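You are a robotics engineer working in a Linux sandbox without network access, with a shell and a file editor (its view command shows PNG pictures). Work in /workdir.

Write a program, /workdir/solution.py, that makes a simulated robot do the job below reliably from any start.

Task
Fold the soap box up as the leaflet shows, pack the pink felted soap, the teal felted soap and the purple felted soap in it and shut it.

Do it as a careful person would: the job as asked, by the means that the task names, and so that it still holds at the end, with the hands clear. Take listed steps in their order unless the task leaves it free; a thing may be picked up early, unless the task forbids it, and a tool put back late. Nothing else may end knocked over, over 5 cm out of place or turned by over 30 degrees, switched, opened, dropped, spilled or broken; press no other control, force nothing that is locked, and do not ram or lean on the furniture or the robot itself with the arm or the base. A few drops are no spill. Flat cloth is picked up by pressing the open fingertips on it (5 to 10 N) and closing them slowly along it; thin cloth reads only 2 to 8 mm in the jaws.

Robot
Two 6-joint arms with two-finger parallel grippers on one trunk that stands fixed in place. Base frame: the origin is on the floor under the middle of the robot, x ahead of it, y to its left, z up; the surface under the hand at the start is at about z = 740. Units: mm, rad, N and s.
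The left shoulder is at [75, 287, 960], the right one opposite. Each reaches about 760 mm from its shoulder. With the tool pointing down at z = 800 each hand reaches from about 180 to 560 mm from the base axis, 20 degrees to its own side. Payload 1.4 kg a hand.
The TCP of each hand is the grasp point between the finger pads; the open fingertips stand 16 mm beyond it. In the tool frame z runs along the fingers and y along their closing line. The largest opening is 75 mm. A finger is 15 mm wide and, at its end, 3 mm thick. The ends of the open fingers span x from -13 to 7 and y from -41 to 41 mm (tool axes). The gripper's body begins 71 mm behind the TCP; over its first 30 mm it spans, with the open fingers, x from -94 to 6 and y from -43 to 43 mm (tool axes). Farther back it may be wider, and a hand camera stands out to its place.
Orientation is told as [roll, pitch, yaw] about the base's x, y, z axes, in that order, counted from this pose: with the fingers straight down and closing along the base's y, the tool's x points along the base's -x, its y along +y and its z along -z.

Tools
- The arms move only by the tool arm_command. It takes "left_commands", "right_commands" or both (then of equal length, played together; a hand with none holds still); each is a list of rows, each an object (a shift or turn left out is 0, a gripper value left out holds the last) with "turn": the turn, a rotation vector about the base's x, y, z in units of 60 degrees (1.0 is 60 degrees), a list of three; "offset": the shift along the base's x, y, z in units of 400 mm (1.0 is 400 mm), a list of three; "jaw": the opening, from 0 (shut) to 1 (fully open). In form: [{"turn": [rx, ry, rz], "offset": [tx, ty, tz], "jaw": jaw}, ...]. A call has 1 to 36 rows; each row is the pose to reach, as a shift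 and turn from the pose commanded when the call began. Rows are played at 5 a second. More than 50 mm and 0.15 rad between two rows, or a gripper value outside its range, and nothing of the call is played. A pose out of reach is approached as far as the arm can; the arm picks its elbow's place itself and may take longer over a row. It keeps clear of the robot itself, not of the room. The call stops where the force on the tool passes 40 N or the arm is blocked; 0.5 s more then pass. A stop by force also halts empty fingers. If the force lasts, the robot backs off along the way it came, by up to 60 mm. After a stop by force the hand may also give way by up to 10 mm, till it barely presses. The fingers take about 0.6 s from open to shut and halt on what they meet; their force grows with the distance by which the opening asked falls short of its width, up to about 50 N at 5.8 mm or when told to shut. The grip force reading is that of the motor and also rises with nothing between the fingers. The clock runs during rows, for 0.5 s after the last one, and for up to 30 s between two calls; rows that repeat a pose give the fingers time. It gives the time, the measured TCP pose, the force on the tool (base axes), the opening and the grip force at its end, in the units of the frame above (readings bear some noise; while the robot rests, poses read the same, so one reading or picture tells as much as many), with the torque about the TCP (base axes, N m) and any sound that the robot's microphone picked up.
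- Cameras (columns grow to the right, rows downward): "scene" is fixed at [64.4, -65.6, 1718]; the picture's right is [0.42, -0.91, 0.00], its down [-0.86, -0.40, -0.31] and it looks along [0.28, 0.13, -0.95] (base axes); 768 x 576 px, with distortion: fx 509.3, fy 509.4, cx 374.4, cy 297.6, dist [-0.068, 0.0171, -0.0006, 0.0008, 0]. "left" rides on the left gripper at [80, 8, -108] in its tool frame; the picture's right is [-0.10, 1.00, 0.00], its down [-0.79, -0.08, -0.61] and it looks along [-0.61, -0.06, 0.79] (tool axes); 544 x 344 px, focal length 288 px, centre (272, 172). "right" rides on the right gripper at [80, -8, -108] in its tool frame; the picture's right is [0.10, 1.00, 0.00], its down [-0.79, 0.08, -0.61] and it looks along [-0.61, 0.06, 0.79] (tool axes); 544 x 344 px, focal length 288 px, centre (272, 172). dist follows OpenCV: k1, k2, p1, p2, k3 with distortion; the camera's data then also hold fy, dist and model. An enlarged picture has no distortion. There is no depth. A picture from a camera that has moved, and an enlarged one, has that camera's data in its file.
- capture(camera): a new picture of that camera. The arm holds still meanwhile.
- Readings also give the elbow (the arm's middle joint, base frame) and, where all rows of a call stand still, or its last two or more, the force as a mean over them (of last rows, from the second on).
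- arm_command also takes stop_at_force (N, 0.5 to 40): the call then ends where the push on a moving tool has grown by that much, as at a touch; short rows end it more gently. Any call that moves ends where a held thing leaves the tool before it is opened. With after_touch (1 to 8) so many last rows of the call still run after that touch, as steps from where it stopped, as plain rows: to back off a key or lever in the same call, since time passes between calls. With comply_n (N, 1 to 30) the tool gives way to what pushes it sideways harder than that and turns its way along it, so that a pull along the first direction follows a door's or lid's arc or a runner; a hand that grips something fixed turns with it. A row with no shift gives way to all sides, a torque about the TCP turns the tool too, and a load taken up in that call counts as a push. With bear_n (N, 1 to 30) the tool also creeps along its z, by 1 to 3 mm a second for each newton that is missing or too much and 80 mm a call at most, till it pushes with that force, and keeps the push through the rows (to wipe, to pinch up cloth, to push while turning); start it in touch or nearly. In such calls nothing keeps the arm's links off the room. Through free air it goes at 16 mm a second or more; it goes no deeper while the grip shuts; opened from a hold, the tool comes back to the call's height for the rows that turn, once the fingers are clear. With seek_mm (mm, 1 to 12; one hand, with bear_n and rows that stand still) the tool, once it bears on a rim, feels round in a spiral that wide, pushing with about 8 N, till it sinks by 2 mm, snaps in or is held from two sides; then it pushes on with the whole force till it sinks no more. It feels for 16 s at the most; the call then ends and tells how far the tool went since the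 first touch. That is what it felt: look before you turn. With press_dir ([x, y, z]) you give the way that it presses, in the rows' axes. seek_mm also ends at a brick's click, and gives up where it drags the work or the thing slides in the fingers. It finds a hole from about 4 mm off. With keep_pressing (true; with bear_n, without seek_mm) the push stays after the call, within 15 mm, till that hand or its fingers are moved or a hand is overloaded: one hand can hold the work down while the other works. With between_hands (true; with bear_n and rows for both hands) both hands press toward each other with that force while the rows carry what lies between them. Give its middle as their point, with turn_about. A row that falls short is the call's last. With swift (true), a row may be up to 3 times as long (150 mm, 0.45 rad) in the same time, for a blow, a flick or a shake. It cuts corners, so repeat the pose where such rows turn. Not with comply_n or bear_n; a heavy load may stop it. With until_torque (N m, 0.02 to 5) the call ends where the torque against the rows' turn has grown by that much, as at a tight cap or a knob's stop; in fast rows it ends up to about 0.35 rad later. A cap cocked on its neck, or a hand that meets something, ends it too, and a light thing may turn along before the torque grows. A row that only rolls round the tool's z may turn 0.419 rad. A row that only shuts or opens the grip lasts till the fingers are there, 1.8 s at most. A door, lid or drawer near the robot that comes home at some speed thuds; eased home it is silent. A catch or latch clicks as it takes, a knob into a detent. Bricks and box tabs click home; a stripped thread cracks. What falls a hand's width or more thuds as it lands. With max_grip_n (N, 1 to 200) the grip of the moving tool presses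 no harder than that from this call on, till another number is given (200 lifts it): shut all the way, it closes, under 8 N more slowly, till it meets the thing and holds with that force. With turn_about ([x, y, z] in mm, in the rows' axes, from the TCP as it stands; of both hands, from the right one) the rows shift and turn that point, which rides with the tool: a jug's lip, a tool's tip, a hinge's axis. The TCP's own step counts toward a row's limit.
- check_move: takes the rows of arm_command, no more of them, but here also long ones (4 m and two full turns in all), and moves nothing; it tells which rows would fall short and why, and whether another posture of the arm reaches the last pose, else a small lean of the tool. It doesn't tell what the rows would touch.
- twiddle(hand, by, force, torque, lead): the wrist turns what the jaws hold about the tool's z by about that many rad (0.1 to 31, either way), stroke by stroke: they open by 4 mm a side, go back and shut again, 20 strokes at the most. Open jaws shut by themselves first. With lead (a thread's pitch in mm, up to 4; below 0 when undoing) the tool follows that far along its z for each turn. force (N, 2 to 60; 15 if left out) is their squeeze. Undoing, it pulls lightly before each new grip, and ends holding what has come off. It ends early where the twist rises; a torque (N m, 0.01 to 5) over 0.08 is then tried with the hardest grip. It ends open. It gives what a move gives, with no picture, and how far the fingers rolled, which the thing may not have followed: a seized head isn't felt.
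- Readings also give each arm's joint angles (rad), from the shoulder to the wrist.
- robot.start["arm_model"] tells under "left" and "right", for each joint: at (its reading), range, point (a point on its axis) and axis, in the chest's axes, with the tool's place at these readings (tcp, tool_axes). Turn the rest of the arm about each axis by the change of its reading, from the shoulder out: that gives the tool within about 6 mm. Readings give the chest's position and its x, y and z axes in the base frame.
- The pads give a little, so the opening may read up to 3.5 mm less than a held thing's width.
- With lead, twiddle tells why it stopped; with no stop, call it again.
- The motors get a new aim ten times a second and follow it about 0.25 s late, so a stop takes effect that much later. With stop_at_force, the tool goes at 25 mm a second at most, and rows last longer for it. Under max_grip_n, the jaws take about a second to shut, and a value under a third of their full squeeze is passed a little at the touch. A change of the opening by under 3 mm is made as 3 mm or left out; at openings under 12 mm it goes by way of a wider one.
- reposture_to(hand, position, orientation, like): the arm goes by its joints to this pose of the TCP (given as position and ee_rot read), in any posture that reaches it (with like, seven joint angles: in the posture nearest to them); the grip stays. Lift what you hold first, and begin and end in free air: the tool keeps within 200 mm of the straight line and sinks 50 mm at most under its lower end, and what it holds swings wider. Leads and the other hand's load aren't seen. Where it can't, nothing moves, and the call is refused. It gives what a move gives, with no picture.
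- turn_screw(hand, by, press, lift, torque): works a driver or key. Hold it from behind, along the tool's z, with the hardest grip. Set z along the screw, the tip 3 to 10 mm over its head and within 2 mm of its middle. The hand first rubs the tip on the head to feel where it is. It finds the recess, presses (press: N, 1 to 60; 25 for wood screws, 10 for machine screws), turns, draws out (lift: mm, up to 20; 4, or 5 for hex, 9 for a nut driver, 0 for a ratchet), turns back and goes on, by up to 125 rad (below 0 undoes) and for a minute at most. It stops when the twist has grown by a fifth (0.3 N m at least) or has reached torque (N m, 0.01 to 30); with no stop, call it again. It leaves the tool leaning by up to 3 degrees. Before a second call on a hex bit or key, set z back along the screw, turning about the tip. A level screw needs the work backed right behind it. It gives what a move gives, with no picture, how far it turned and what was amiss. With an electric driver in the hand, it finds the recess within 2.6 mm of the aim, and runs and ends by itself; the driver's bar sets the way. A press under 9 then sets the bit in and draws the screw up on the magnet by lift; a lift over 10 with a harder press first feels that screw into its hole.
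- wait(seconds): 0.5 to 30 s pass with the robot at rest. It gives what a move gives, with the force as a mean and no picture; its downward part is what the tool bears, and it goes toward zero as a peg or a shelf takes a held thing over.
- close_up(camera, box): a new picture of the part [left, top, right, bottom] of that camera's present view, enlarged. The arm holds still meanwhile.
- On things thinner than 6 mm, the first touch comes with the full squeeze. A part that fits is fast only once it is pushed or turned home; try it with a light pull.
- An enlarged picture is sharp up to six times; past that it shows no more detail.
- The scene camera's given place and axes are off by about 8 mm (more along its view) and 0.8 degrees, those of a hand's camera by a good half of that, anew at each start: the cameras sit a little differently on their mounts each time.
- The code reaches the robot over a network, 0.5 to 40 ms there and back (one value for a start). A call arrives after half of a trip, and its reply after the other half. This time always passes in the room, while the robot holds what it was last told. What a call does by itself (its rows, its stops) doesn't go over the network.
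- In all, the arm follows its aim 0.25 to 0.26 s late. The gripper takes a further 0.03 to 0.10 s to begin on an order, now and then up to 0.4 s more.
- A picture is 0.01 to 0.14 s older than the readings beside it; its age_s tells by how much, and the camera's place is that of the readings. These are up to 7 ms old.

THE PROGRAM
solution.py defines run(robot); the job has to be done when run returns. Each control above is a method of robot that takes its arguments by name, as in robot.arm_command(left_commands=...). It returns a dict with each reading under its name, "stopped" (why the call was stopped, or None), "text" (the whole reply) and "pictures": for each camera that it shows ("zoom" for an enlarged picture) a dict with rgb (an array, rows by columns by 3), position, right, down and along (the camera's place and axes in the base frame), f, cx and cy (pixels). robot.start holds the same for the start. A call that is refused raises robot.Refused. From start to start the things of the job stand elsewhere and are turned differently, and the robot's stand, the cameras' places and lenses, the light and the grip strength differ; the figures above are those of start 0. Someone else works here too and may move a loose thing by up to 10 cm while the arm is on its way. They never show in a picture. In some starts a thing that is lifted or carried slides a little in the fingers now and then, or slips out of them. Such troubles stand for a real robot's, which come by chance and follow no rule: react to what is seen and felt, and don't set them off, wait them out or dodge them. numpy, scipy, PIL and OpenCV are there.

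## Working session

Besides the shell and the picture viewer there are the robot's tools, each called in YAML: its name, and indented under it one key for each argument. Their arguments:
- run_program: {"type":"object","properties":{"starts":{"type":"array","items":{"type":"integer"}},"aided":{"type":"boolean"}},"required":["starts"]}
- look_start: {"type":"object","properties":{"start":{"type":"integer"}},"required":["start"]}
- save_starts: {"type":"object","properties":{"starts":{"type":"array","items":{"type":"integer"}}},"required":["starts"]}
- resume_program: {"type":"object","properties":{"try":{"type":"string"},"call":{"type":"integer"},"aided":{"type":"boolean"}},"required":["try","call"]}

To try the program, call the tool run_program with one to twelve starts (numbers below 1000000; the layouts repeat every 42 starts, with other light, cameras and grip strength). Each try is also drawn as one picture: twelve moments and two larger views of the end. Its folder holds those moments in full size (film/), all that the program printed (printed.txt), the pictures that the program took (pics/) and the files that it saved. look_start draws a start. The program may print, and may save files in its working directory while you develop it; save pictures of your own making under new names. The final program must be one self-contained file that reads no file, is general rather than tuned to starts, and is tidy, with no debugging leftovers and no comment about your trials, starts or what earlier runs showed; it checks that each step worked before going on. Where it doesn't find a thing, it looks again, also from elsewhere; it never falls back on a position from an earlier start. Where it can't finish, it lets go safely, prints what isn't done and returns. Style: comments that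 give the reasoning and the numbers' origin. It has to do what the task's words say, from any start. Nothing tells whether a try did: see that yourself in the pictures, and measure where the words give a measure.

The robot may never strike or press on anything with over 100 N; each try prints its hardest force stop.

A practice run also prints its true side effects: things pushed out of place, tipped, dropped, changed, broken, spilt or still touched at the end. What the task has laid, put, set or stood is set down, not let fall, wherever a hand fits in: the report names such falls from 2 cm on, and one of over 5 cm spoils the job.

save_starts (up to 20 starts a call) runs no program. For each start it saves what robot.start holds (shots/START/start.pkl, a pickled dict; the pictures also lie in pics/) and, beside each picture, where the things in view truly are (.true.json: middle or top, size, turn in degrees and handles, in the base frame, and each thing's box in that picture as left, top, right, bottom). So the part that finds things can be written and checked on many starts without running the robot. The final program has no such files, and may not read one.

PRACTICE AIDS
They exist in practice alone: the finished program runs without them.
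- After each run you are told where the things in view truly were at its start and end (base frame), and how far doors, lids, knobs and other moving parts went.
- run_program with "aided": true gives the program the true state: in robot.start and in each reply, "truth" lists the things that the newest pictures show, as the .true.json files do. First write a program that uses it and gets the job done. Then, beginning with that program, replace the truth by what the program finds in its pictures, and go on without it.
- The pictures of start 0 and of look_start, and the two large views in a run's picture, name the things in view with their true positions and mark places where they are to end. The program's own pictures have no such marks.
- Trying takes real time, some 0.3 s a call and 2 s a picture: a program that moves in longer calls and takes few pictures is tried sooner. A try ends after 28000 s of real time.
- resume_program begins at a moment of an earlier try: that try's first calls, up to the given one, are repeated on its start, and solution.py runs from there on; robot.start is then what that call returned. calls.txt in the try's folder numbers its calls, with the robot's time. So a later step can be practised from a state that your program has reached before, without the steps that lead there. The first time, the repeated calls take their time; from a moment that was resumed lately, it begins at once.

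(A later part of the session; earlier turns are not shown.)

```bash
cd /workdir && cat src/d_move.py && cat src/e_plan.py
```

```text
# ---------------------------------------------------------------- moving

# N m per radian by which a joint falls short of its command, and the degrees that friction eats.
STIFFNESS = vec(76, 76, 76, 9, 9, 9)
FRICTION = np.radians([0.25, 0.6, 0.5, 0.3, 0.25, 0.25])
TIP = 16.0
OTHER = dict(zip(HANDS, HANDS[::-1]))


def beads(a, b, radius, count):
    return [[*(vec(*a) + (vec(*b) - a) * f), radius] for f in np.linspace(0, 1, count)]


@functools.cache
def link_spheres(hand, opening):
    y = opening / 2
    tool = beads([-20, 0, -115], [80, -8 * SIDE[hand], -108], 10, 6)
    tool += [[90, -8 * SIDE[hand], -120, 22], [-80, 0, -110, 20]]
    for x in (-12, -44, -78):
        tool += beads([x, -28, -82], [x, 28, -82], 21, 3) + beads([x, -y - 10, -62], [x, y + 10, -62], 19, 2)
    for k in (-1, 1):
        tool += [[-3, k * (y + 1), 8, 8], [-5, k * (y + 3), -10, 11], [-8, k * (y + 6), -32, 15],
                 [-32, k * (y + 6), -35, 16]]
    return [np.array(shape) for shape in (
        beads([0, 0, 0], [0, 0, 264], 42, 6),
        beads([0, 0, 0], [50, 0, 60], 48, 2) + beads([60, 0, 60], [215, 0, 60], 36, 5),
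        beads([0, 0, 0], [35, 0, 0], 44, 2) + beads([62, 0, -40], [80, 0, -76], 42, 2),
        beads([0, 0, 0], [0, 0, -60], 38, 3), tool)]


def arm_spheres(hand, q, opening=75):
    """Spheres (x, y, z, radius) that fill an arm; from the 14th on the hand, the last eight its fingers."""
    shapes = link_spheres(hand, round(opening))
    spheres = np.vstack(shapes)
    spheres[:, :3] = np.vstack([s[:, :3] @ R.T + p for s, (p, R) in zip(shapes, links(hand, q)[1:])])
    return spheres


def body_room(spheres):
    """Distance of wrist and hand from where the controller stops them before the robot's own body."""
    s = spheres[13:]
    return (s[:, 0] - s[:, 3] - np.where(s[:, 2] - s[:, 3] < 880, 160, 135)).min()


def gap(a, b):
    """Least distance between two sets of spheres."""
    return (cdist(a[:, :3], b[:, :3]) - a[:, 3:] - b[:, 3]).min(initial=1000)


def panel_grid(name):
    corners = np.array(PANELS[name][3], float)
    axes = [np.linspace(lo + 0.5, hi - 0.5, int((hi - lo) / 14) + 2) for lo, hi in zip(corners.min(0), corners.max(0))]
    grid = np.array(list(itertools.product(*axes)))
    grid = np.vstack([grid[inside(corners, grid)], corners])
    return np.c_[grid, np.full(len(grid), CARD / 2)]


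PANEL_GRIDS = {name: panel_grid(name) for name in NAMES}


def card_points(box, names=NAMES):
    placed = box.placed()
    return np.vstack([PANEL_GRIDS[n] @ placed[n][0].T + placed[n][1] for n in names])


def card_spheres(box, without=None):
    """The raised parts of the card as small spheres, without a panel and what hangs on it."""
    x = card_points(box, [name for name in NAMES if without not in lineage(name)])
    x = x[x[:, 2] > TABLE + 6]
    return np.c_[x, np.full(len(x), 2.0)]


class Pose:
    """The tool point `at` lies at x, with tool axes R, and pushes with `force`; all in the base frame."""

    def __init__(self, x, R, at=(0, 0, TIP), force=(0, 0, 0)):
        self.x, self.R, self.at, self.force = vec(*x), R, vec(*at), vec(*force)

    def shifted(self, by, force=(0, 0, 0)):
        return Pose(self.x + by, self.R, self.at, force)

    def withdrawn(self, back, up=0):
        return self.shifted(EZ * up - self.R[:, 2] * back)

    def pushing(self, force=(0, 0, 0)):
        return Pose(self.x, self.R, self.at, force)

    def toward(self, other, f):
        start = self.x + self.R @ (other.at - self.at)
        return Pose(start + (other.x - start) * f, rot(rotvec(other.R @ self.R.T) * f) @ self.R, other.at,
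                    self.force + (other.force - self.force) * f)

    def joints(self, hand):
        return inverse(hand, self.x - self.R @ self.at, self.R)

    def command(self, hand):
        """The joints are springs: aiming past the pose by torque over stiffness gives the force."""
        q = self.joints(hand)
        if q is None:
            raise Mishap("a pose is out of reach")
        return q + jacobian(hand, q, self.x)[:3].T @ self.force / 1000 / STIFFNESS if self.force.any() else q


class Rig:
    """The robot, moved in true places: the belief's joint offsets are taken out of every command."""

    def __init__(self, robot):
        self.robot, self.reading, self.belief = robot, robot.start, Belief()
        self.sent, self.asked, self.lead, self.goal = {}, {}, {}, {}
        self.holding, self.unsure, self.seated, self.gains, self.heard, self.fresh = {}, {}, {}, {}, "", None
        self.jaw = {h: self.opening(h) for h in HANDS}
        # Until the leaflet is found, it is taken to stand as near as it can without touching the blank.
        self.fixtures, self.edge, self.home = leaflet_spheres(Spot(0, (550, 200), 0)), 0, None
        self.resume()
        self.scene = self.view("scene", robot.start["pictures"]["scene"])
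        self.parks = {h: self.parking(h) for h in HANDS}

    @property
    def box(self):
        return self.belief.box

    def parking(self, hand):
        """Joint angles with the arm swung aside, as little as leaves the bench in the scene camera's sight."""
        bench = self.scene.project(vec(*itertools.product(range(220, 700, 30), range(-380, 560, 30), [TABLE])))

        def aside(swing):
            R = turn(EZ, -swing * SIDE[hand])
            return inverse(hand, shoulder(hand) + R @ [230, 0, 40], R @ DOWN)

        def cost(swing):
            self.scene.cover(arm_spheres(hand, aside(swing)))
            return (~self.scene.shows(bench)).sum() + swing / 5

        return aside(min((52, 80, 105, 130), key=cost))

    def resume(self):
        """Rows count from the last command, which a stop replaces: an absolute move makes it known again."""
        for h in HANDS:
            for tries_left in (2, 1, 0):
                q = np.clip(self.read_joints(h), Q_MIN + 0.04, Q_MAX - 0.04)
                p, R = forward(h, q)
                try:
                    self.reading = self.robot.reposture_to(
                        hand=h, position=p.tolist(), orientation=Rotation.from_matrix(R @ DOWN).as_euler("xyz").tolist(),
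                        like=np.insert(q, 2, 0).tolist())
                    break
                except self.robot.Refused:
                    if not tries_left:
                        raise
                    self.reading = self.robot.arm_command(**{h + "_commands": [{"offset": [0, 0, k / 80]} for k in range(7)]})
            self.sent[h], self.asked[h], self.lead[h] = q, q, np.zeros(6)
            self.goal[h] = Pose(*forward(h, self.aimed(h)), at=(0, 0, 0))

    def read_joints(self, hand):
        return np.array(self.reading[hand + "_joint angles"])[[0, 1, 3, 4, 5, 6]]

    def aimed(self, hand):
        return self.asked[hand] + self.belief.offsets(hand)

    def flex(self, hand):
        """Under load the links give by a further 8 % of what the motors give, which no reading shows."""
        return 0.08 * (self.read_joints(hand) - self.asked[hand])

    def joints(self, hand):
        return self.read_joints(hand) + self.belief.offsets(hand) + self.flex(hand)

    def pose(self, hand, at=(0, 0, TIP)):
        p, R = forward(hand, self.joints(hand))
        return Pose(p + R @ at, R, at)

    def push(self, hand, at):
        """The force at a tool point that would explain how far it has stayed behind its command."""
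        q = self.joints(hand)
        J = jacobian(hand, q, self.pose(hand, at).x)[:3]
        return 1000 * np.linalg.solve(J / STIFFNESS @ J.T, J @ (self.aimed(hand) - q))

    def opening(self, hand):
        return self.reading[hand + "_gripper_width"]

    def spheres(self, hand):
        return arm_spheres(hand, self.joints(hand), self.opening(hand))

    def view(self, camera, picture):
        arm = (self.read_joints(camera), self.flex(camera)) if camera in HANDS else ()
        view = View(picture, camera, self.gains.get(camera, 1), self.edge, *arm)
        view.correct(self.belief.state)
        view.cover(np.vstack([self.spheres(h) for h in HANDS]))
        return view

    def look(self, camera):
        return self.view(camera, self.robot.capture(camera=camera)["pictures"][camera])

    def overview(self):
        """The scene camera's picture, enlarged round the card."""
        self.scene.correct(self.belief.state)
        px = self.scene.project(card_points(self.box))
        part = np.clip([px.min(0) - 18, px.max(0) + 18], 0, self.scene.tan.shape[::-1]).astype(int)
        return self.view("scene", self.robot.close_up(camera="scene", box=part.ravel().tolist())["pictures"]["zoom"])

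    def observe(self, *hands, mm=20, deg=5):
        """Finds the box again, and the creases that are `unsure`, with the scene camera and these hands'."""
        views = [self.overview(), *map(self.look, hands)]
        belief = self.belief.followed(views, self.unsure, mm, deg)
        found, total = agreement(belief.box, views)
        seen(self, views, belief, found / (total + 1))  #D
        if found < 0.5 * total + 10:
            raise Mishap("the box is not as expected")
        self.belief, self.unsure = belief, {}

    def play(self, paths, jaws=None, again=3):
        """Plays true joint angles for one or both hands, and openings: a row for each, or more if it is far."""
        jaws, rows, self.fresh = jaws or {}, [], None
        origin = dict(self.sent)
        for i, ends in enumerate(zip(*paths.values())):
            last, count = dict(self.sent), 1
            for h, q in zip(paths, ends):
                self.command(h, q)
                # A row may be 50 mm and 0.15 rad long.
                fine = [forward(h, q) for q in np.linspace(last[h], self.sent[h], 5)]
                for (p0, R0), (p1, R1) in zip(fine, fine[1:]):
                    size = max(np.linalg.norm(p1 - p0) / 42, np.linalg.norm(rotvec(R1 @ R0.T)) / 0.125)
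                    count = max(count, int(4 * size) + 1)
            rows += [(i, {h: last[h] + (self.sent[h] - last[h]) * (k + 1) / count for h in paths}) for k in range(count)]
        for first in range(0, len(rows), 36):
            call = {h + "_commands": [] for h in paths}
            for h in paths:
                p0, R0 = forward(h, rows[first - 1][1][h] if first else origin[h])
                for i, joints in rows[first:first + 36]:
                    p, R = forward(h, joints[h])
                    row = {"offset": ((p - p0) / 400).tolist(), "turn": (rotvec(R @ R0.T) / (np.pi / 3)).tolist()}
                    call[h + "_commands"].append(row | ({"jaw": float(np.clip(jaws[h][i] / 75, 0, 1))} if h in jaws else {}))
            trouble = self.send(**call)
            if trouble:
                # A panel that turns between the fingers counts as a thing that has left them: go on from there.
                slip = re.search(r"row (\d+).*left the tool", trouble)
                if not (slip and again):
                    raise Mishap("a move was cut short")
                i = rows[min(first + int(slip.group(1)), len(rows)) - 1][0]
                return self.play({h: paths[h][i:] for h in paths}, {h: jaws[h][i:] for h in jaws}, again - 1)

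    def send(self, **call):
        """Makes a call; returns its text if it was cut short."""
        try:
            self.reading = self.robot.arm_command(**call)
        except self.robot.Refused:
            self.resume()
            raise
        text = self.reading["text"]
        self.heard += "".join(re.findall("heard:.*", text))
        if self.reading["stopped"] or "out of reach" in text:
            self.resume()
            return text

    def command(self, hand, q):
        """Notes the joint angles to send. A joint stays behind by its friction, so they lead by that much."""
        lead = self.lead[hand]
        self.lead[hand] = lead + np.clip(2 * (q - self.aimed(hand)), np.minimum(-FRICTION - lead, 0),
                                         np.maximum(FRICTION - lead, 0))
        self.sent[hand] = np.clip(q - self.belief.offsets(hand) + self.lead[hand], Q_MIN + 0.01, Q_MAX - 0.01)
        self.asked[hand] = self.sent[hand] - self.lead[hand]

    def follow(self, hand, steps, jaws=None):
        """Plays one row for each pose and opening.

        If the other hand holds the card down, it answers most of every level push with the opposite one.
        """
        paths, hold = {hand: steps}, self.holding.get(OTHER[hand])
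        if hold:
            paths[OTHER[hand]] = [hold.pushing(hold.force - step.force * [0.7, 0.7, 0]) for step in steps]
        if jaws is not None:
            self.jaw[hand] = jaws[-1]
        self.together(paths, None if jaws is None else {hand: jaws})

    def together(self, paths, jaws=None):
        self.play({h: [step.command(h) for step in steps] for h, steps in paths.items()}, jaws)
        self.goal |= {h: steps[-1] for h, steps in paths.items()}
        trace(self, paths)  #D

    def move(self, hand, *poses, speed=12, rate=4, jaw=None):
        """Straight moves through the poses, at most `speed` mm and `rate` degrees a row."""
        steps = []
        for start, pose in zip((self.goal[hand], *poses), poses):
            (p0, R0), (p1, R1) = forward(hand, start.command(hand)), forward(hand, pose.command(hand))
            turned = np.degrees(np.linalg.norm(rotvec(R1 @ R0.T)))
            count = int(max(np.linalg.norm(p1 - p0) / speed, turned / rate)) + 1
            steps += [start.toward(pose, (k + 1) / count) for k in range(count)]
        self.follow(hand, steps, None if jaw is None else np.linspace(self.jaw[hand], jaw, len(steps) + 1)[1:])

    def grip(self, hand, opening, force=200, rows=3):
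        """Works the fingers alone and returns their opening."""
        self.jaw[hand] = opening = float(np.clip(opening, 0, 75))
        if "passed its limit" in (self.send(**{hand + "_commands": [{"jaw": opening / 75}] * rows}, max_grip_n=force) or ""):
            raise Mishap("the fingers have jammed")
        trace(self, [hand])  #D
        return self.opening(hand)

    def wait(self, seconds):
        self.reading = self.robot.wait(seconds=seconds)

    def settle(self, hand, within=0.8):
        """In free air: adds to the command what the joints have fallen short by."""
        goal = self.goal[hand]
        for _ in range(4):
            if np.linalg.norm(self.pose(hand, goal.at).x - goal.x) < within:
                return
            short = self.aimed(hand) - self.joints(hand)
            self.lead[hand] = np.clip(self.lead[hand] + short, -3 * FRICTION, 3 * FRICTION)
            self.play({hand: [self.aimed(hand)]})

    def clearance(self, hand, q, obstacles, opening=75):
        """Distance of an arm from the robot's trunk, the obstacles and a floor as high as the soaps and baskets."""
        s = arm_spheres(hand, q, opening)
        low = s[13:][s[13:, 2] - s[13:, 3] < 900]
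        return min((s[:, 2] - s[:, 3]).min() - TABLE - 35, (low[:, 0] - low[:, 3]).min(initial=1000) - 130,
                   gap(s, obstacles))

    def obstacles(self, hand, carrying=False):
        """A soap stands out from the fingers, so with one the card counts as thicker."""
        return np.vstack([self.fixtures, card_spheres(self.box) + [0, 0, 0, 14 * carrying],
                          self.spheres(OTHER[hand]) + [0, 0, 0, 12]])

    def park(self, *hands):
        for hand in hands or HANDS:
            if abs(self.aimed(hand) - self.parks[hand]).max() > 0.2:
                self.travel(hand, self.parks[hand])

    def travel(self, hand, target, jaw=None, carrying=False):
        """Goes by the joints to a pose or joint angles, round whatever is in the way; there it sets the opening."""
        end = target.joints(hand) if isinstance(target, Pose) else target
        if joint_room(end) < 0:
            raise Mishap("a pose is out of reach")
        obstacles, dice = self.obstacles(hand, carrying), np.random.default_rng(0)

        def room(q):
            return self.clearance(hand, q, obstacles, self.opening(hand)) if joint_room(q) >= 0 else -1000

        def shifted(q, by, back=0):
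            p, R = forward(hand, q)
            return inverse(hand, p + by - R[:, 2] * back, R)

        def way_out(q):
            """Small steps from a tight place, each the one that gains the most room."""
            way = [q]
            while room(q) < 24 and len(way) < 14:
                q = max([shifted(q, EZ * 10), shifted(q, 0, 10), *(q + dice.normal(0, 0.018, (30, 6)))], key=room)
                if room(q) <= room(way[-1]):
                    break
                way.append(q)
            return way

        first, last = way_out(np.clip(self.joints(hand), Q_MIN, Q_MAX)), way_out(end)[::-1]
        a, b = first[-1], last[0]
        need = min(20, room(a) - 4, room(b) - 4)

        def free(a, b):
            return all(room(q) >= need for q in np.linspace(a, b, int(abs(b - a).max() / 0.05) + 2)[1:-1])

        def routes():
            yield []
            for height in (40, 90, 150):
                yield [shifted(a, EZ * height), shifted(b, EZ * height)]
            for k in range(600):
                up = [shifted(q, EZ * dice.uniform(0, 120) + dice.normal(0, 25, 3), dice.uniform(0, 60)) for q in (a, b)]
                middle = (a + b) / 2 + dice.normal(0, 0.35, 6) - [0, 0.3, 0, 0, 0, 0] if k % 8 else self.parks[hand]
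                yield [up[0] if k % 3 else a, middle, up[1] if k % 5 else b]

        for route in routes():
            stops = [a, *route, b]
            if all(joint_room(q) > 0.03 and room(q) >= need for q in route) and all(map(free, stops, stops[1:])):
                break
        else:
            raise Mishap("there is no free way for the " + hand + " arm")
        path, jaws = [*first[1:], *route, *last], None
        if jaw is not None and abs(jaw - self.jaw[hand]) > 1:
            jaws = {hand: [self.jaw[hand]] * len(path) + [jaw] * 3}
            path, self.jaw[hand] = path + [end] * 3, jaw
        self.play({hand: path}, jaws)
        self.goal[hand] = target if isinstance(target, Pose) else Pose(*forward(hand, end), at=(0, 0, 0))


# ---------------------------------------------------------------- choosing the arms' places

ENOUGH = 12
Plan = namedtuple("Plan", "margin hand site partners")


def ease(hand, poses, obstacles, opening=75, floor=0):
    """How well an arm can take these poses: the least of its margins, each scaled to millimetres."""
    joints = [pose.joints(hand) for pose in poses]
    if min(map(joint_room, joints)) < 0:
        return -1000, None
    margins, shapes = [], []
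    for pose, q in zip(poses, joints):
        loaded, s = pose.command(hand), arm_spheres(hand, q, opening)
        # A straight elbow (its reading under 0.4) has neither reach nor stiffness to spare.
        margins += [200 * (min(joint_room(loaded), joint_room(q), q[2] - 0.4) - 0.03),
                    body_room(arm_spheres(hand, loaded, opening) if pose.force.any() else s),
                    (s[:-8, 2] - s[:-8, 3]).min() - TABLE - floor, gap(s[:-8], obstacles)]
        shapes.append(s)
    return min(margins), shapes


def choose(options, poses, obstacles, opening=75, partners=(), floor=0):
    """The best of the options (cost, hand, site), judged by the `poses` that a site asks for.

    All of the hand but its fingers has to stay `floor` mm above the table.
    """
    best, top = Plan(-1000, None, None, ()), -1000
    for cost, hand, site in sorted(options, key=lambda option: option[0]):
        if ENOUGH - cost <= top:
            break
        margin, shapes = ease(hand, poses(site), obstacles, opening, floor)
        helpers = []
        for partner in partners:
            if margin - cost > max(top, -30):
                room, press = partner.beside(shapes)
                margin = min(margin, room)
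                helpers.append(press)
        if len(helpers) == len(partners) and min(margin, ENOUGH) - cost > top:
            best, top = Plan(margin, hand, site, helpers), min(margin, ENOUGH) - cost
    return best


def feasible(plan, what):
    log('plan', what, plan.margin, plan.hand, *[{k: round(float(v)) for k, v in vars(s).items() if np.isscalar(v) and not isinstance(v, str)} for s in (plan.site, *plan.partners) if s])  #D
    if plan.margin < -6:
        raise Mishap("the arms have no room for " + what)
    return plan


def viewpoints(rig, hand, target):
    """Poses that show a place to the hand's camera from 300 mm, in the order of the wrist's roll."""
    obstacles, found = rig.obstacles(hand), []
    for tilt, way, spin in np.random.default_rng(0).uniform(0, [40, 360, 360], (700, 3)):
        R = aim(level(way) * sin(tilt) - EZ * cos(tilt), level(spin))
        sight = R @ [-0.61, 0, 0.79]
        pose = Pose(target - 300 * sight, R, (80, 0, -108))
        q = pose.joints(hand)
        if sight[2] < -0.75 and joint_room(q) > 0.15 and rig.clearance(hand, q, obstacles) > 40:
            found.append((q[5] * SIDE[hand], pose))
    return [pose for _, pose in sorted(found, key=lambda pair: pair[0])]


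def lowest_corner(R):
    """A fingertip is 14 mm wide: of a leaning one, only a corner touches."""
    return -7 * np.sign(round(R[2, 0], 1))


class Press:
    """Fingertips that press down on a spot of the box. The hand tilts toward `away`; it closes along `spin`."""

    def __init__(self, spot, tilt, away, spin):
        self.spot, self.tilt, self.away, self.spin = spot, tilt, away, spin

    def axes(self, box):
        return box.R @ aim(-EZ * cos(self.tilt) - level(self.away) * sin(self.tilt), level(self.spin))

    def pose(self, box, press=0, up=0, pull=0):
        R = self.axes(box)
        return Pose(box.world(self.spot) + EZ * up, R, (lowest_corner(R), 0, TIP), pull - EZ * press)


def presses(spots, tilts, aways):
    return [Press(*way) for way in itertools.product(spots, tilts, aways, range(0, 360, 30))]


class Partner:
    """Ways for the other hand to press meanwhile; each is worked out only when it is asked for."""

    def __init__(self, hand, box, fixtures, spots, tilts, aways, press=18, during=slice(None)):
        self.hand, self.box, self.press, self.during = hand, box, press, during
        self.obstacles, self.known = np.vstack([fixtures, card_spheres(box)]), {}
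        self.ways = presses(spots, tilts, aways)

    def beside(self, shapes):
        """The margin and the way that suit best beside the working arm."""
        best, worker = (-1000, None), np.vstack(shapes[self.during])
        for way in self.ways:
            if way not in self.known:
                poses = [way.pose(self.box, self.press), way.pose(self.box, 0, 50)]
                margin, own = ease(self.hand, poses, self.obstacles, 0)
                if own and way.spot[2] < WALL:
                    margin = min(margin, gap(own[0][-8:], self.obstacles) + ENOUGH)
                self.known[way] = margin, own
            margin, own = self.known[way]
            if margin > best[0]:
                best = max(best, (min(margin, gap(own[0], worker) - 10), way), key=lambda pair: pair[0])
                if best[0] >= ENOUGH:
                    break
        return best


def base_holder(hand, box, fixtures, floor=1.5):
    """The left hand holds the base at its back, leaning to the left; the right one the other way round."""
    s = -SIDE[hand]
    return Partner(hand, box, fixtures, [(u, 30 * s, floor) for u in (0, -35, 35)], (30, 42, 18),
                   (90 * s, 60 * s, 120 * s))


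class Hinge:
    """Poses astride a crease whose parent lies on the table, `along` mm from the box's middle.

    Places and forces are told as (inward of the crease, up). The hand's top rolls inward, for prising
    by `roll`; it may lean along the crease, and `flip` tells which finger is the inner one.
    """

    def __init__(self, name, along, flip, lean=0, roll=35):
        _, point, axis, _ = PANELS[name]
        self.name, self.along, self.flip, self.lean, self.roll = name, along, flip, lean, roll
        self.axis = vec(*axis, 0)
        self.out = np.cross(EZ, self.axis)
        self.origin = vec(*point, 0) + abs(self.axis) * along

    def end(self):
        """The panel that has the free edge, and that edge's distance from the crease in the flat blank."""
        steps = np.arange(0.25, 60, 0.5)
        line = (self.origin + steps[:, None] * self.out)[:, :2]
        return max(((n, steps[inside(PANELS[n][3], line)].max(initial=0) + 0.25) for n in NAMES), key=lambda e: e[1])

    def place(self, x):
        """Inward and up for a point in box coordinates."""
        return vec((self.origin - x) @ self.out, x[2])

    def edge(self, box):
        """How far out the free edge stands, and at what angle."""
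        name, width = self.end
        inward, up = self.place(box.point(name, *(self.origin + self.out * width)[:2]))
        return -inward, np.degrees(np.arctan2(up - CARD / 2, -inward))

    def tip(self, box, place, roll, opening=0, finger=-1, force=(0, 0), lean=None):
        """The inner (-1) or the outer (1) fingertip is at this place and pushes with this force."""
        R = box.R @ turn(self.axis, roll) @ turn(self.out, self.lean if lean is None else lean)
        R = R @ aim(-EZ, self.out * self.flip)
        return Pose(box.world(self.origin - self.out * place[0] + EZ * place[1]), R,
                    (lowest_corner(R), finger * self.flip * opening / 2, TIP),
                    EZ * force[1] - box.R @ self.out * force[0])

    def pose(self, box, inward, up, roll, opening, press=0, share=0, shove=0):
        """The inner fingertip is at this place; the outer one bears this `share` of the press."""
        pose = self.tip(box, (inward, up), roll, opening, -1, (shove, -press))
        aside = EY * self.flip * opening * share
        return Pose(pose.x + pose.R @ aside, pose.R, pose.at + aside, pose.force)

    def above(self, box):
        return self.pose(box, 30, 110, -3, 75)

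    def felt(self, rig, hand, finger=-1):
        """Where a fingertip really is."""
        return self.place(rig.box.local(rig.pose(hand, (0, finger * self.flip * rig.opening(hand) / 2, TIP)).x))


def hinges(name, hands, alongs=(0,), leans=(0, 15, -15, 28, -28), rolls=(35,)):
    return [(abs(lean) / 4 + abs(along - alongs[0]) / 20 + (35 - roll) / 2 + (flip < 0) / 2, hand,
             Hinge(name, along, flip, lean, roll))
            for hand, along, flip, lean, roll in itertools.product(hands, alongs, (1, -1), leans, rolls)]


def heading(angle):
    """Inward and up along a panel that has risen by this angle."""
    return vec(-cos(angle), sin(angle))
```

```bash
cd /workdir && cat x1.py && cat dev.py && cat lg.sh tr.sh sum.sh && cat src/h_run.py
```

```text
def prise2(rig, hand, hinge, press=22, shove=4, share=0.3):
    box = rig.box
    reach = hinge.edge(box)[0];width=hinge.end[1]
    wide = reach + 22;out=[]
    rig.move(hand, hinge.pose(box, 15, 9, -3, wide), speed=10, jaw=wide)
    rig.settle(hand)
    def T(): 
        rig.robot.capture(camera=hand);a,b=hinge.felt(rig, hand),hinge.felt(rig, hand, 1)
        out.append('%.0f/%.0f,%.0fN,%.0f'%(np.degrees(np.arctan2(b[1]-a[1],a[0]-b[0])),true_angles(rig).get(hinge.name,-9),rig.reading[hand+"_gripper_force"],a[0]))
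    rig.move(hand, *(hinge.pose(box, 15, 2.5, -3, wide, f, share) for f in (0, 4)), speed=4)
    near=reach+11
    rig.grip(hand, near, rows=2)
    rig.move(hand, hinge.pose(box, 9.5, 2.5, -3, near, 4, share), hinge.pose(box, 9.5, 2.5, -3, near, press, share, shove), speed=5)
    a,b=hinge.felt(rig, hand),hinge.felt(rig, hand, 1);out.append('dz%.1f'%(a[1]-b[1]))
    rig.grip(hand, reach+4);a,b=hinge.felt(rig, hand),hinge.felt(rig, hand, 1);out.append('dz%.1f %.0fN'%(a[1]-b[1],rig.reading[hand+"_gripper_force"]))
    for roll,jaw in ((1,4),(5,4),(9,1),(15,1),(21,-2),(hinge.roll,-2)):
        rig.move(hand, hinge.pose(box, 3+jaw/2, 2.5+roll/25, roll, reach+jaw+2, press, 0, shove), rate=1.5, speed=8,jaw=reach+jaw);T()
    rig.move(hand, hinge.pose(box, 2, 4, 18, reach, 5), hinge.pose(box, 2, 6, 18, reach), rate=5)
    draw_out(rig, hand,reach+13);log('R',hinge.name,hand[0],hinge.flip,hinge.lean,*out)
for name in ('near','far','top','near wing','flap'):
    m,hand,hinge,_=plan_stroke(rig.box,rig.fixtures,name,prise)
    if m>3:
        try:
            hover(rig,hand,hinge.above(rig.box));rig.unsure[name,]=between(0,30);prise2(rig,hand,hinge);hover(rig,hand,hinge.above(rig.box))
        except Mishap as e: log('R',name,e);back_off(rig)
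import pickle,time,sys,traceback
import numpy as np,cv2
np.set_printoptions(precision=1,suppress=True,linewidth=200)
from card import NAMES as _N
TN={'soap box '+v:k.replace('F',' front ear').replace('B',' back ear').replace('W',' wing') for k,v in _N.items()}
class D: out=None;last={};n=0;t0=time.process_time()
def log(*a):
    if D.out is None: D.out=open('log.txt','w')
    print(*[round(float(x),1) if isinstance(x,(float,np.floating)) else x for x in a],file=D.out,flush=True)
class Spy:
    """logs odd texts, counts calls, keeps truth"""
    def __init__(s,r,n=0): s._r=r;s.n=n;s.start=r.start;s.T={};s.Refused=r.Refused;s.note(r.start)
    def note(s,d):
        s.new={t['name']:t for t in d.get('truth',[])};s.T.update(s.new)
    def __getattr__(s,k):
        def f(**kw):
            d=getattr(s._r,k)(**kw);s.n+=1
            if k in('capture','close_up'): s.note(d)
            else:
                x=[l[:200].replace('; the commanded pose is now the measured one','') for l in d['text'].split('\n') if not l.startswith(('left_','right_','chest','t:','stops so far','left joints allow','right joints allow'))]
                if x and k=='arm_command': log('  TEXT',s.n,x)
            return d
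        return f
short=lambda k:''.join(w[0] for w in k.split()).upper() if ' ' in k else k
def true_angles(rig): return {TN[k]:t['now'] for k,t in rig.robot.T.items() if k in TN}
def truth(rig,tag='',cam=None):
    if cam and rig.robot.T: rig.robot.capture(camera=cam)
    b=rig.robot.T.get('soap box');a=true_angles(rig);ch={k:v for k,v in a.items() if abs(v-D.last.get(k,0))>1.5};D.last.update(ch)
    log(rig.robot.n,tag,'(%d %d %d%s)'%(*b['centre'][:2],b['yaw'],' tilt %d'%b['tilt'] if b.get('tilt') else '') if b else '',' '.join(f'{short(k)}={v:.0f}' for k,v in ch.items()))
def pack_view(v):
    d={k:x for k,x in v.__dict__.items() if k not in('tan','light','raw')};d['rgb']=cv2.imencode('.png',np.clip(v.rgb,0,255).astype(np.uint8))[1];d['covered']=cv2.imencode('.png',v.covered)[1];return d
def unpack(d,View):
    v=View.__new__(View);v.__dict__.update(d);s=v.rgb=cv2.imdecode(d['rgb'],1).astype(np.float32);v.covered=cv2.imdecode(d['covered'],0)
    v.tan=s[...,0]-s[...,1];v.light=s[...,0]+s[...,1]+8;return v
def seen(rig,views,new,ratio):
    b=new.box;T=true_angles(rig);U=[n for c in rig.unsure for n in c]
    pickle.dump(([pack_view(v) for v in views],rig.belief.__dict__,dict(rig.unsure),T,rig.robot.T.get('soap box')),open(f'v{rig.robot.n:04d}.pkl','wb'))
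    odd=' '.join('!%s=%.0f'%(short(k),b.angles[k]) for k in T if abs(T[k]-b.angles[k])>6 and k not in U)
    truth(rig,'  seen %.0f %.0f %.0f %s %s %.2f |'%(*b.xy,b.yaw,' '.join('%s=%.0f'%(short(k),b.angles[k]) for k in U),odd,ratio))
class Box_: pass
def keep(rig,name):
    d={k:v for k,v in rig.__dict__.items() if k!='robot'};d['reading']={k:v for k,v in rig.reading.items() if k!='pictures'}
    class P(pickle.Pickler):
        def persistent_id(s,o): return o.__name__ if isinstance(o,type) and o.__module__==type(rig).__module__ else None
    P(open(name+'.pkl','wb')).dump((d,rig.robot.n));log('KEEP',name,'call',rig.robot.n,'cpu %d'%(time.process_time()-D.t0))
def restore(robot,path,G):
    class U(pickle.Unpickler):
        def persistent_load(s,k): return G[k]
    d,n=U(open('/workdir/runs/'+path+'.pkl','rb')).load();rig=G['Rig'].__new__(G['Rig']);rig.__dict__.update(d);rig.robot=Spy(robot,n)
    for h in rig.sent:
        if isinstance(rig.sent[h],tuple): rig.sent[h]=rig.asked[h]+rig.lead[h]
    return rig
def offline(path,G):
    D.out=sys.stdout;return restore(type('R',(),{'start':{},'Refused':0}),path,G)
def overlay(G,box,view,name,s=2):
    im=cv2.resize(np.clip(view.rgb,0,255).astype(np.uint8),None,fx=s,fy=s,interpolation=cv2.INTER_CUBIC)
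    _,_,px,_,backed=G['visible_edges'](box,view)
    for p,b in zip(px,backed): cv2.circle(im,tuple(int(round(x)) for x in (p+.5)*s-.5),1,(0,80,255) if b else (255,0,0),-1)
    cv2.imwrite(name,im[...,::-1])
def dev_run(robot,G):
    import json,os
    cfg=json.load(open('/workdir/cfg.json'));first=0;G['ATTEMPTS']=cfg.get('attempts',2)
    if 'resume' in cfg:
        a,b=cfg['resume'].split('/');rig=restore(robot,(a if '_' in a else a+'_'+os.getcwd().split('_')[-1])+'/'+b,G);first=cfg['step']
        if 'code' in cfg: exec(open('/workdir/'+cfg['code']).read(),G|{'rig':rig})
    else: rig=G['Rig'](Spy(robot))
    for k,(name,*step) in enumerate(G['STEPS']):
        if k<first or k>cfg.get('last',99): continue
        log('STEP',k,name)
        try: G['persist'](rig,*step)
        except G['GiveUp'] as e: log('GIVEUP',e);return
        except Exception: log('CRASH',traceback.format_exc()[-900:]);return
        keep(rig,'s%d'%k)
    if 'after' in cfg: exec(open('/workdir/'+cfg['after']).read(),G|{'rig':rig})
    if 'last' not in cfg: G['back_off'](rig);rig.wait(5);truth(rig,'END','scene');log('DONE t',rig.reading['t'])

def trace(rig,hands):
    from scipy.spatial.transform import Rotation
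    if not hasattr(D,'tr'): D.tr=open('trace.txt','w')
    who=[f.name for f in traceback.extract_stack() if f.name not in('trace','together','follow','move','grip')][-1]
    f=lambda x:' '.join('%5.1f'%k for k in x);b=rig.box
    for h in hands:
        g=rig.goal[h];p=rig.pose(h,g.at)
        print('%d %-10s %s goal %s off %s turn %s F %s push %s jaw %.0f/%.1f %.0fN |%.0f|'%(rig.robot.n,who[:10],h[0],f(b.local(g.x)),f((p.x-g.x)@b.R),f(np.degrees(Rotation.from_matrix(p.R@g.R.T).as_rotvec())@b.R),f(g.force@b.R),f(rig.push(h,g.at)@b.R),rig.jaw[h],rig.opening(h),rig.reading[h+'_gripper_force'],np.linalg.norm(rig.reading[h+'_contact_force'])),file=D.tr,flush=True)
#!/bin/bash
# lg.sh RUN_startS from to : log lines, shortened
sed -n "$2,$3p" /workdir/runs/$1/log.txt | sed -E "s/np.float64//g; s/'//g; s/along: /a/; s/flip: /f/g; s/lean: /l/; s/roll: /r/; s/tilt: /t/g; s/away: /w/g; s/spin: /s/g; s/\(the readings.*//; s/array//g; s/ +/ /g; s/ seen//; s/plan the/P/" | cut -c1-${4:-150}
#!/bin/bash
awk -v a=$2 -v b=$3 '$1>=a && $1<=b' /workdir/runs/$1/trace.txt | sed -E 's/ +/ /g; s/ goal/ g/; s/ turn/ t/; s/ push/ p/; s/ jaw/ j/; s/\.0 / /g'
#!/bin/bash
# sum.sh RUN [regex] [max lines] [width]: terse logs
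cd /workdir; for d in runs/$1_*; do echo "== $d"; grep -E "${2:-flat|MISH|GIVE|CRASH|TEXT|slid|room|STEP|Error}" $d/log.txt | sed -E "s/np.float64//g; s/'//g; s/along: /a/; s/flip: /f/; s/lean: /l/; s/roll: /r/; s/\(the readings.*//; s/ +/ /g" | cut -c1-${4:-130} | head -${3:-30}; done


# ---------------------------------------------------------------- the job

ATTEMPTS = 5


def locate_box(rig):
    """Searches all the bench for the box, with the arms out of the way."""
    rig.park()
    try:
        return rig.observe(mm=25)
    except Mishap:
        spot = find_box(rig.look("scene"), rig.box)
    log('find_box', *spot)  #D
    if spot.quality < 0.5:
        raise Mishap("the box is not to be seen")
    rig.belief.put(Box(spot.xy, spot.yaw, rig.box.angles))
    rig.observe(mm=30, deg=6)


def calibrate(rig, hand):
    """Three looks at the blank, each with another roll of the wrist, tell the errors of an arm and its camera."""
    poses, views = viewpoints(rig, hand, rig.box.world([0, 0, 0])), []
    for share in (0.03, 0.5, 0.97):
        rig.travel(hand, poses[int(share * len(poses))], jaw=75)
        views.append(rig.look(hand))
    rig.gains[hand], tips = white_balance(views), finger_tips(views)
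    if tips is not None:
        rig.belief.learn_mount(views[0], tips)
    for view in views:
        view.balance(rig.gains[hand])
        view.correct(rig.belief.state)
        view.cover(view.arms)
    for view in views:
        rig.belief, match = rig.belief.calibrated(view)
        log(' calibrate', hand, match * 100, np.degrees(rig.belief.offsets(hand)), rig.box.xy, tips is None)  #D
        if match < 0.65:
            raise Mishap("the blank is not where it was")
    rig.park(hand)


def find_fixtures(rig, view, margin=0):
    leaflet, rig.edge = find_leaflet(view), free_bench(view, rig.box)[0]
    log(' edge', rig.edge, *leaflet)  #D
    if leaflet.quality > 0.6:
        rig.fixtures = leaflet_spheres(leaflet) + [0, 0, 0, margin]


def survey(rig):
    """Finds the blank and the leaflet, and calibrates the arms."""
    rig.belief = Belief()
    rig.park()
    view = rig.look("scene")
    rig.gains["scene"] = white_balance([view])
    view.balance(rig.gains["scene"])
    blank = find_box(view, rig.box)
    if blank.quality < 0.5:
        raise Mishap("the blank is not to be seen")
    rig.belief.put(Box(blank.xy, blank.yaw))
    # An arm that is not yet calibrated may be 25 mm off.
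    find_fixtures(rig, view, 15)
    rig.observe(mm=30, deg=6)
    for hand in HANDS:
        calibrate(rig, hand)
    found, total = agreement(rig.box, [rig.overview()])
    if found < 0.55 * total:
        raise Mishap("the blank has been moved")
    find_fixtures(rig, rig.look("scene"))


def back_off(rig):
    """Lets go of the card and takes both hands out of the way, as far as that can be done."""
    rig.holding.clear()
    for hand in HANDS:
        if rig.pose(hand).x[2] < TABLE + 230:
            with contextlib.suppress(Mishap, rig.robot.Refused):
                rig.move(hand, rig.pose(hand))
                draw_out(rig, hand, min(rig.opening(hand) + 16, 75), 45, 20)
    for hand in HANDS * 2:
        with contextlib.suppress(Mishap, rig.robot.Refused):
            rig.park(hand)


def persist(rig, step, *arguments):
    """Does a step; after a mishap it backs off, finds the box again and goes on from what it sees."""
    for attempt in range(ATTEMPTS):
        try:
            if attempt and step is not survey:
                locate_box(rig)
            return step(rig, *arguments)
        except (Mishap, rig.robot.Refused) as mishap:
            reason = mishap
            log('MISHAP', rig.robot.n, str(mishap)[:200])  #D
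            back_off(rig)
    raise GiveUp(reason)


STEPS = [("finding the blank", survey),
         ("the side walls", fold_sides),
         *((f"the {side} {end} ear", fold_ear, f"{side} {end} ear") for end in ("front", "back") for side in ("far", "near")),
         ("the front wall", fold_front),
         ("the back wall", fold_back),
         *((f"the {side} wing", fold_upright, side + " wing") for side in ("near", "far")),
         ("the flap", fold_flap),
         ("packing the soaps", pack),
         ("shutting the lid", shut)]


def run(robot):
    return dev_run(robot, globals())  #D
    rig = Rig(robot)
    for done, (_, *step) in enumerate(STEPS):
        try:
            persist(rig, *step)
        except GiveUp as reason:
            print(f"Stopped because {reason}. Not done: {', '.join(name for name, *_ in STEPS[done:])}.")
            return
    back_off(rig)
    print("The box is folded, packed and shut.")
```

```bash
cd /workdir && ./lg.sh 086_start7 1 200 170; cat runs/087*/log.txt | grep "^R" | cut -c1-220
```

```text
STEP 0 finding the blank
 edge 340.0 0.7 [756. 156.] -4
6 492 120 32 0.98 | (487 129 32) 
 calibrate left 90.8 [ 0.3 0. -0.5 -0.5 1.6 1.2] [491.9 126. ] False
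 calibrate left 91.5 [ 0.3 0.1 -0.3 -1. 1.7 1. ] [493. 129.4] False
 calibrate left 89.3 [ 0.3 0.1 -0.2 -1.1 1.6 1.1] [493.1 129. ] False
 calibrate right 80.8 [ 1.1 -0.1 -0.9 -2. 0.2 0.1] [493.5 127.4] False
 calibrate right 88.3 [ 1.1 -0.1 -0.7 -2.4 0.2 0.1] [494.2 128.5] False
 calibrate right 84.4 [ 1.2 -0.1 -0. -4.4 0.7 -0.8] [497.2 132.5] False
 edge 352.0 0.8 [764. 164.] -4
KEEP s0 call 22 cpu 4
STEP 1 the side walls
23 497 132 32 0.99 | (487 129 32) 
room 0 -60.8 22 None
P near 18.8 left {a30, f-1, l0, r35}
27 497 131 32 0.96 | (487 129 32) 
44 499 132 32 near=3 0.96 | (491 131 32) near=4
46 498 133 32 0.98 | (491 131 32) 
room 0 -59.1 22 None
P near 17.8 left {a30, f-1, l0, r35}
50 499 132 32 0.96 | (491 131 32) 
64 502 133 32 near=6 0.95 | (494 133 32) near=6
66 501 134 32 0.98 | (494 133 32) 
room 0 -55.6 22 None
P near 14.6 left {a30, f-1, l0, r35}
70 503 134 32 0.96 | (494 133 32) 
85 506 135 32 near=8 0.95 | (498 135 32) near=9
87 506 136 32 0.98 | (498 135 32) 
room 0 -51.4 22 None
P near 20.2 left {a0, f-1, l7, r35}
91 507 135 32 0.97 | (498 135 32) 
107 508 135 32 near=8 0.97 | (499 134 32) 
MISHAP 107 the near panel does not come off the table
112 507 135 32 0.98 | (499 134 32) 
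113 506 135 32 0.98 | (499 134 32) 
room 0 -50.5 22 None
P near 18.5 left {a0, f-1, l7, r35}
117 508 135 32 0.97 | (499 134 32) 
134 509 135 32 near=23 0.97 | (500 135 32) near=24
136 508 136 32 0.98 | (500 135 32) 
room 0 -48.4 22 None
P near 15.4 left {a0, f-1, l7, r35}
140 509 135 32 0.97 | (500 135 32) 
153 512 136 32 near=35 0.97 | (504 136 32) near=36
155 512 137 32 0.98 | (504 136 32) 
room 0 -46.4 22 None
P near 23.0 left {a0, f-1, l15, r35}
159 513 135 32 0.97 | (504 136 32) 
 TEXT 166 [stopped in row 7 (left hand): the held thing left the tool]
178 516 133 32 near=71 0.91 | (507 134 32) near=72
180 513 135 32 0.85 | (507 134 32) 
room 1 10.6 22 (([460., 125.]), -4.0)
plan moving the box 56.6 left {a0, f-1, l0, r35}
184 515 136 32 0.88 | (507 134 32) 
199 462 121 -4 near=71 0.97 | (454 121 -4) 
P near 8.1 left {a0, f1, l15, r35}
202 463 122 -4 0.92 | (454 121 -4) 
210 flat [37.4 6.1] [20.2 18.3] (454 121 -4) NBE=-43 near=150 NFE=-43
216 466 121 -4 near=86 NFE=-19 NBE=-20 0.92 | (456 120 -4) NBE=-21 near=89 NFE=-21
218 465 121 -4 0.95 | (456 120 -4) 
room 4 8.3 22 (([460., 125.]), 0.0)
plan moving the box 12.5 left {a0, f1, l0, r35}
222 466 122 -4 0.92 | (456 120 -4) 
233 458 125 0 near=87 0.96 | (449 124 0) 
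P far 11.8 left {a60, f-1, l-7, r35}
236 456 127 0 0.94 | (449 124 0) 
253 448 130 1 far=7 0.94 | (441 125 0) far=6
255 448 128 1 0.97 | (441 125 0) 
room 4 8.3 22 (([460., 125.]), 0.0)
plan moving the box 84.0 left {a0, f-1, l0, r35}
259 448 127 1 0.97 | (441 125 0) 
274 462 125 -0 near=87 0.95 | (454 123 -1) 
P far 3.3 left {a60, f-1, l-7, r35}
277 461 127 -0 0.94 | (454 123 -1) 
294 453 129 0 far=19 0.95 | (446 124 0) far=19
P far 17.9 left {a30, f-1, l-7, r35}
297 453 128 0 0.94 | (446 124 0) 
312 444 130 1 far=31 0.95 | (437 126 0) far=30
314 442 130 1 0.99 | (437 126 0) 
room 4 12.6 22 (([460., 125.]), 0.0)
plan moving the box 84.0 left {a0, f-1, l0, r35}
318 443 129 1 0.96 | (437 126 0) 
331 463 122 -0 near=87 0.96 | (457 119 -1) 
P far 0.1 left {a60, f-1, l-15, r35}
334 463 122 -0 0.93 | (457 119 -1) 
350 460 121 -0 far=72 0.93 | (453 118 -1) far=72
P far 14.5 left {a0, f-1, l-15, r35}
353 460 120 -0 0.94 | (453 118 -1) 
363 flat [51.3 2.5] [33.5 13.8] (443 123 -2) FBE=-49 far=152 FFE=-49
369 448 125 -1 far=90 FFE=-23 FBE=-22 0.96 | (441 122 -2) FBE=-23 far=90 FFE=-23
KEEP s1 call 369 cpu 17
STEP 2 the far front ear
371 447 125 -1 0.97 | (441 122 -2) 
room 1 11.4 22 (([460., 125.]), -4.0)
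plan moving the box 15.9 left {a0, f1, l0, r35}
375 447 124 -2 0.93 | (441 122 -2) 
387 460 125 -4 near=89 0.98 | (453 123 -5) 
P far front ear 11.8 right {far: 1, back: -1, t22, w225, s240} {t30, w90, s150}
390 462 128 -4 0.91 | (453 123 -5) 
402 swept [8.8 5.2 8.5] (453 123 -5) FFE=3
404 back (462 128 0) FBE=-17 far=74 FFE=-15
410 483 131 3 far=72 FFE=-1 0.87 | (471 127 2) FFE=-3
P far front ear 17.9 right {far: 1, back: -1, t34, w225, s210} {t30, w90, s120}
413 482 134 3 0.91 | (471 127 2) 
425 swept [9.1 1.8 9.9] (471 127 2) FBE=-22 far=90 FFE=2
427 back (481 133 8) FBE=-19 far=75 FFE=-17
433 506 141 13 far=75 FFE=-3 0.92 | (497 134 12) FFE=-3
435 502 141 13 0.97 | (497 134 12) 
room 1 16.1 22 (([460., 125.]), -4.0)
plan moving the box 82.8 left {a0, f-1, l0, r35}
439 505 140 13 0.88 | (497 134 12) 
452 458 126 -4 near=87 0.96 | (451 121 -5) 
P far front ear 16.1 right {far: 1, back: -1, t22, w225, s30} {t30, w90, s120}
455 458 126 -4 0.95 | (451 121 -5) 
467 swept [ 7.3 -1.4 5.2] (451 121 -5) far=77 FFE=159
469 back (451 121 -5) FFE=94
475 459 126 -4 far=90 FFE=93 0.93 | (451 121 -5) far=90
KEEP s2 call 475 cpu 21
STEP 3 the near front ear
P near front ear 19.1 right {far: -1, back: -1, t10, w270, s60} {t30, w90, s30}
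478 457 128 -4 0.93 | (451 121 -5) 
490 swept [-6.6 0.8 -0.6] (451 121 -5) near=79 NFE=156
492 back (451 121 -5) NFE=92
498 460 127 -4 near=87 NFE=92 0.92 | (451 121 -5) near=90
KEEP s3 call 498 cpu 22
STEP 4 the far back ear
P far back ear 10.5 left {far: 1, back: 1, t10, w135, s180} {t30, w-120, s180}
502 461 129 -4 0.89 | (451 121 -5) 
514 swept [ 5.3 -0.5 2.3] (451 121 -5) FBE=156 far=78
516 back (451 121 -5) FBE=92
522 463 130 -3 far=91 FBE=93 0.94 | (451 121 -5) far=91
KEEP s4 call 522 cpu 24
STEP 5 the near back ear
P near back ear 15.6 left {far: -1, back: 1, t10, w90, s120} {t30, w-90, s120}
525 461 129 -4 0.94 | (451 121 -5) 
536 swept [-7.4 -0.2 -2.5] (451 121 -5) NBE=165 near=80
538 back (451 121 -5) NBE=97 near=78
544 461 131 -4 near=87 NBE=98 0.95 | (451 121 -5) near=90
KEEP s5 call 544 cpu 25
STEP 6 the front wall
P top 4.1 left {a-15, f-1, l7, r35}
547 459 129 -4 0.96 | (451 121 -5) 
564 459 134 -4 top=14 !inner=0 0.96 | (451 128 -5) top=4 inner=12
P top 5.1 left {a-15, f-1, l7, r35}
581 459 140 -4 top=25 !inner=0 0.96 | (451 133 -5) inner=23
P front wall 7.8 right {a0, f-1, l15, r35} {t30, w90, s60} {t42, w120, s150}
585 457 141 -4 !top=25 !inner=0 0.96 | (451 133 -5) 
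600 carried (451 134 -5) front=74 top=1 inner=19
607 roll 45 45 [ 2.7 30.5] 3 (451 134 -5) front=91 top=11 inner=63
609 roll 30 42 [ 2.5 31.8] 3 (451 134 -5) NFE=94 top=15 inner=80
611 roll 15 39 [ 2.5 31.5] 3 (451 134 -5) inner=97
613 roll 5 35 [ 2.4 32.2] 4 (451 134 -5) inner=110
 TEXT 614 [stopped in row 2 (right hand): the held thing left the tool]
619 roll 0 28 [-1.1 25.1] 7 (448 132 -5) NFE=91 top=11 inner=134 FFE=92
 TEXT 620 [stopped in row 2 (right hand): the held thing left the tool]
624 roll 0 20 [-1.9 24.3] 8 (446 131 -5) top=19 inner=136 FFE=90
626 roll 0 13 [-0.8 25. ] 9 (446 131 -5) top=30 inner=133
628 roll 0 10 [-0.2 25.2] 10 (446 131 -5) top=38 inner=130
KEEP rolled call 629 cpu 27
 TEXT 631 [stopped in row 32 (right hand): the held thing left the tool]
641 ridge 20 [-73. -85.6 52.9] (446 131 -5) top=57 inner=122
643 jaws 7 (446 131 -5) top=59 inner=120
645 jaws 12 (446 131 -5) top=68 inner=107
648 ridge 28 [-74. -85. 49.] (446 131 -5) NFE=90 top=70
650 jaws 7 (446 131 -5) inner=110
 TEXT 651 [heard: click, click]
652 jaws 12 (446 131 -5) top=87 inner=94
659 453 137 -4 front=86 top=90 inner=90 0.84 | (446 131 -5) 
KEEP s6 call 659 cpu 28
R far l 1 0 dz3.0 dz2.9 15N 1/4,14N,8 4/8,14N,9 8/0,0N,7 13/0,0N,8 20/0,0N,7 33/0,0N,8
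R top l -1 -7 dz1.8 dz1.8 7N 0/2,6N,4 5/4,5N,4 8/6,11N,3 14/10,9N,2 20/12,9N,-0 34/16,4N,-0
R flap l 1 0 dz2.0 dz2.0 14N 0/3,13N,6 5/9,12N,6 8/12,10N,4 14/18,9N,4 20/23,9N,1 35/38,6N,1
R near l 1 0 dz2.7 dz2.6 15N 1/4,14N,5 5/9,14N,6 9/12,15N,3 15/19,13N,2 22/4,0N,-2 28/4,0N,-3
R top r -1 7 dz2.2 dz2.1 11N 0/2,11N,7 5/4,10N,6 9/7,14N,4 15/10,12N,4 20/13,9N,2 20/12,8N,2
R near wing l 1 0 dz2.4 dz2.0 12N 1/4,12N,6 5/9,11N,5 9/12,8N,2 15/0,0N,2 21/0,0N,1 27/0,0N,0
R flap l 1 -7 dz2.4 dz2.2 10N -0/3,10N,9 4/8,10N,9 7/12,11N,7 13/18,9N,8 19/22,10N,4 32/35,8N,4
```

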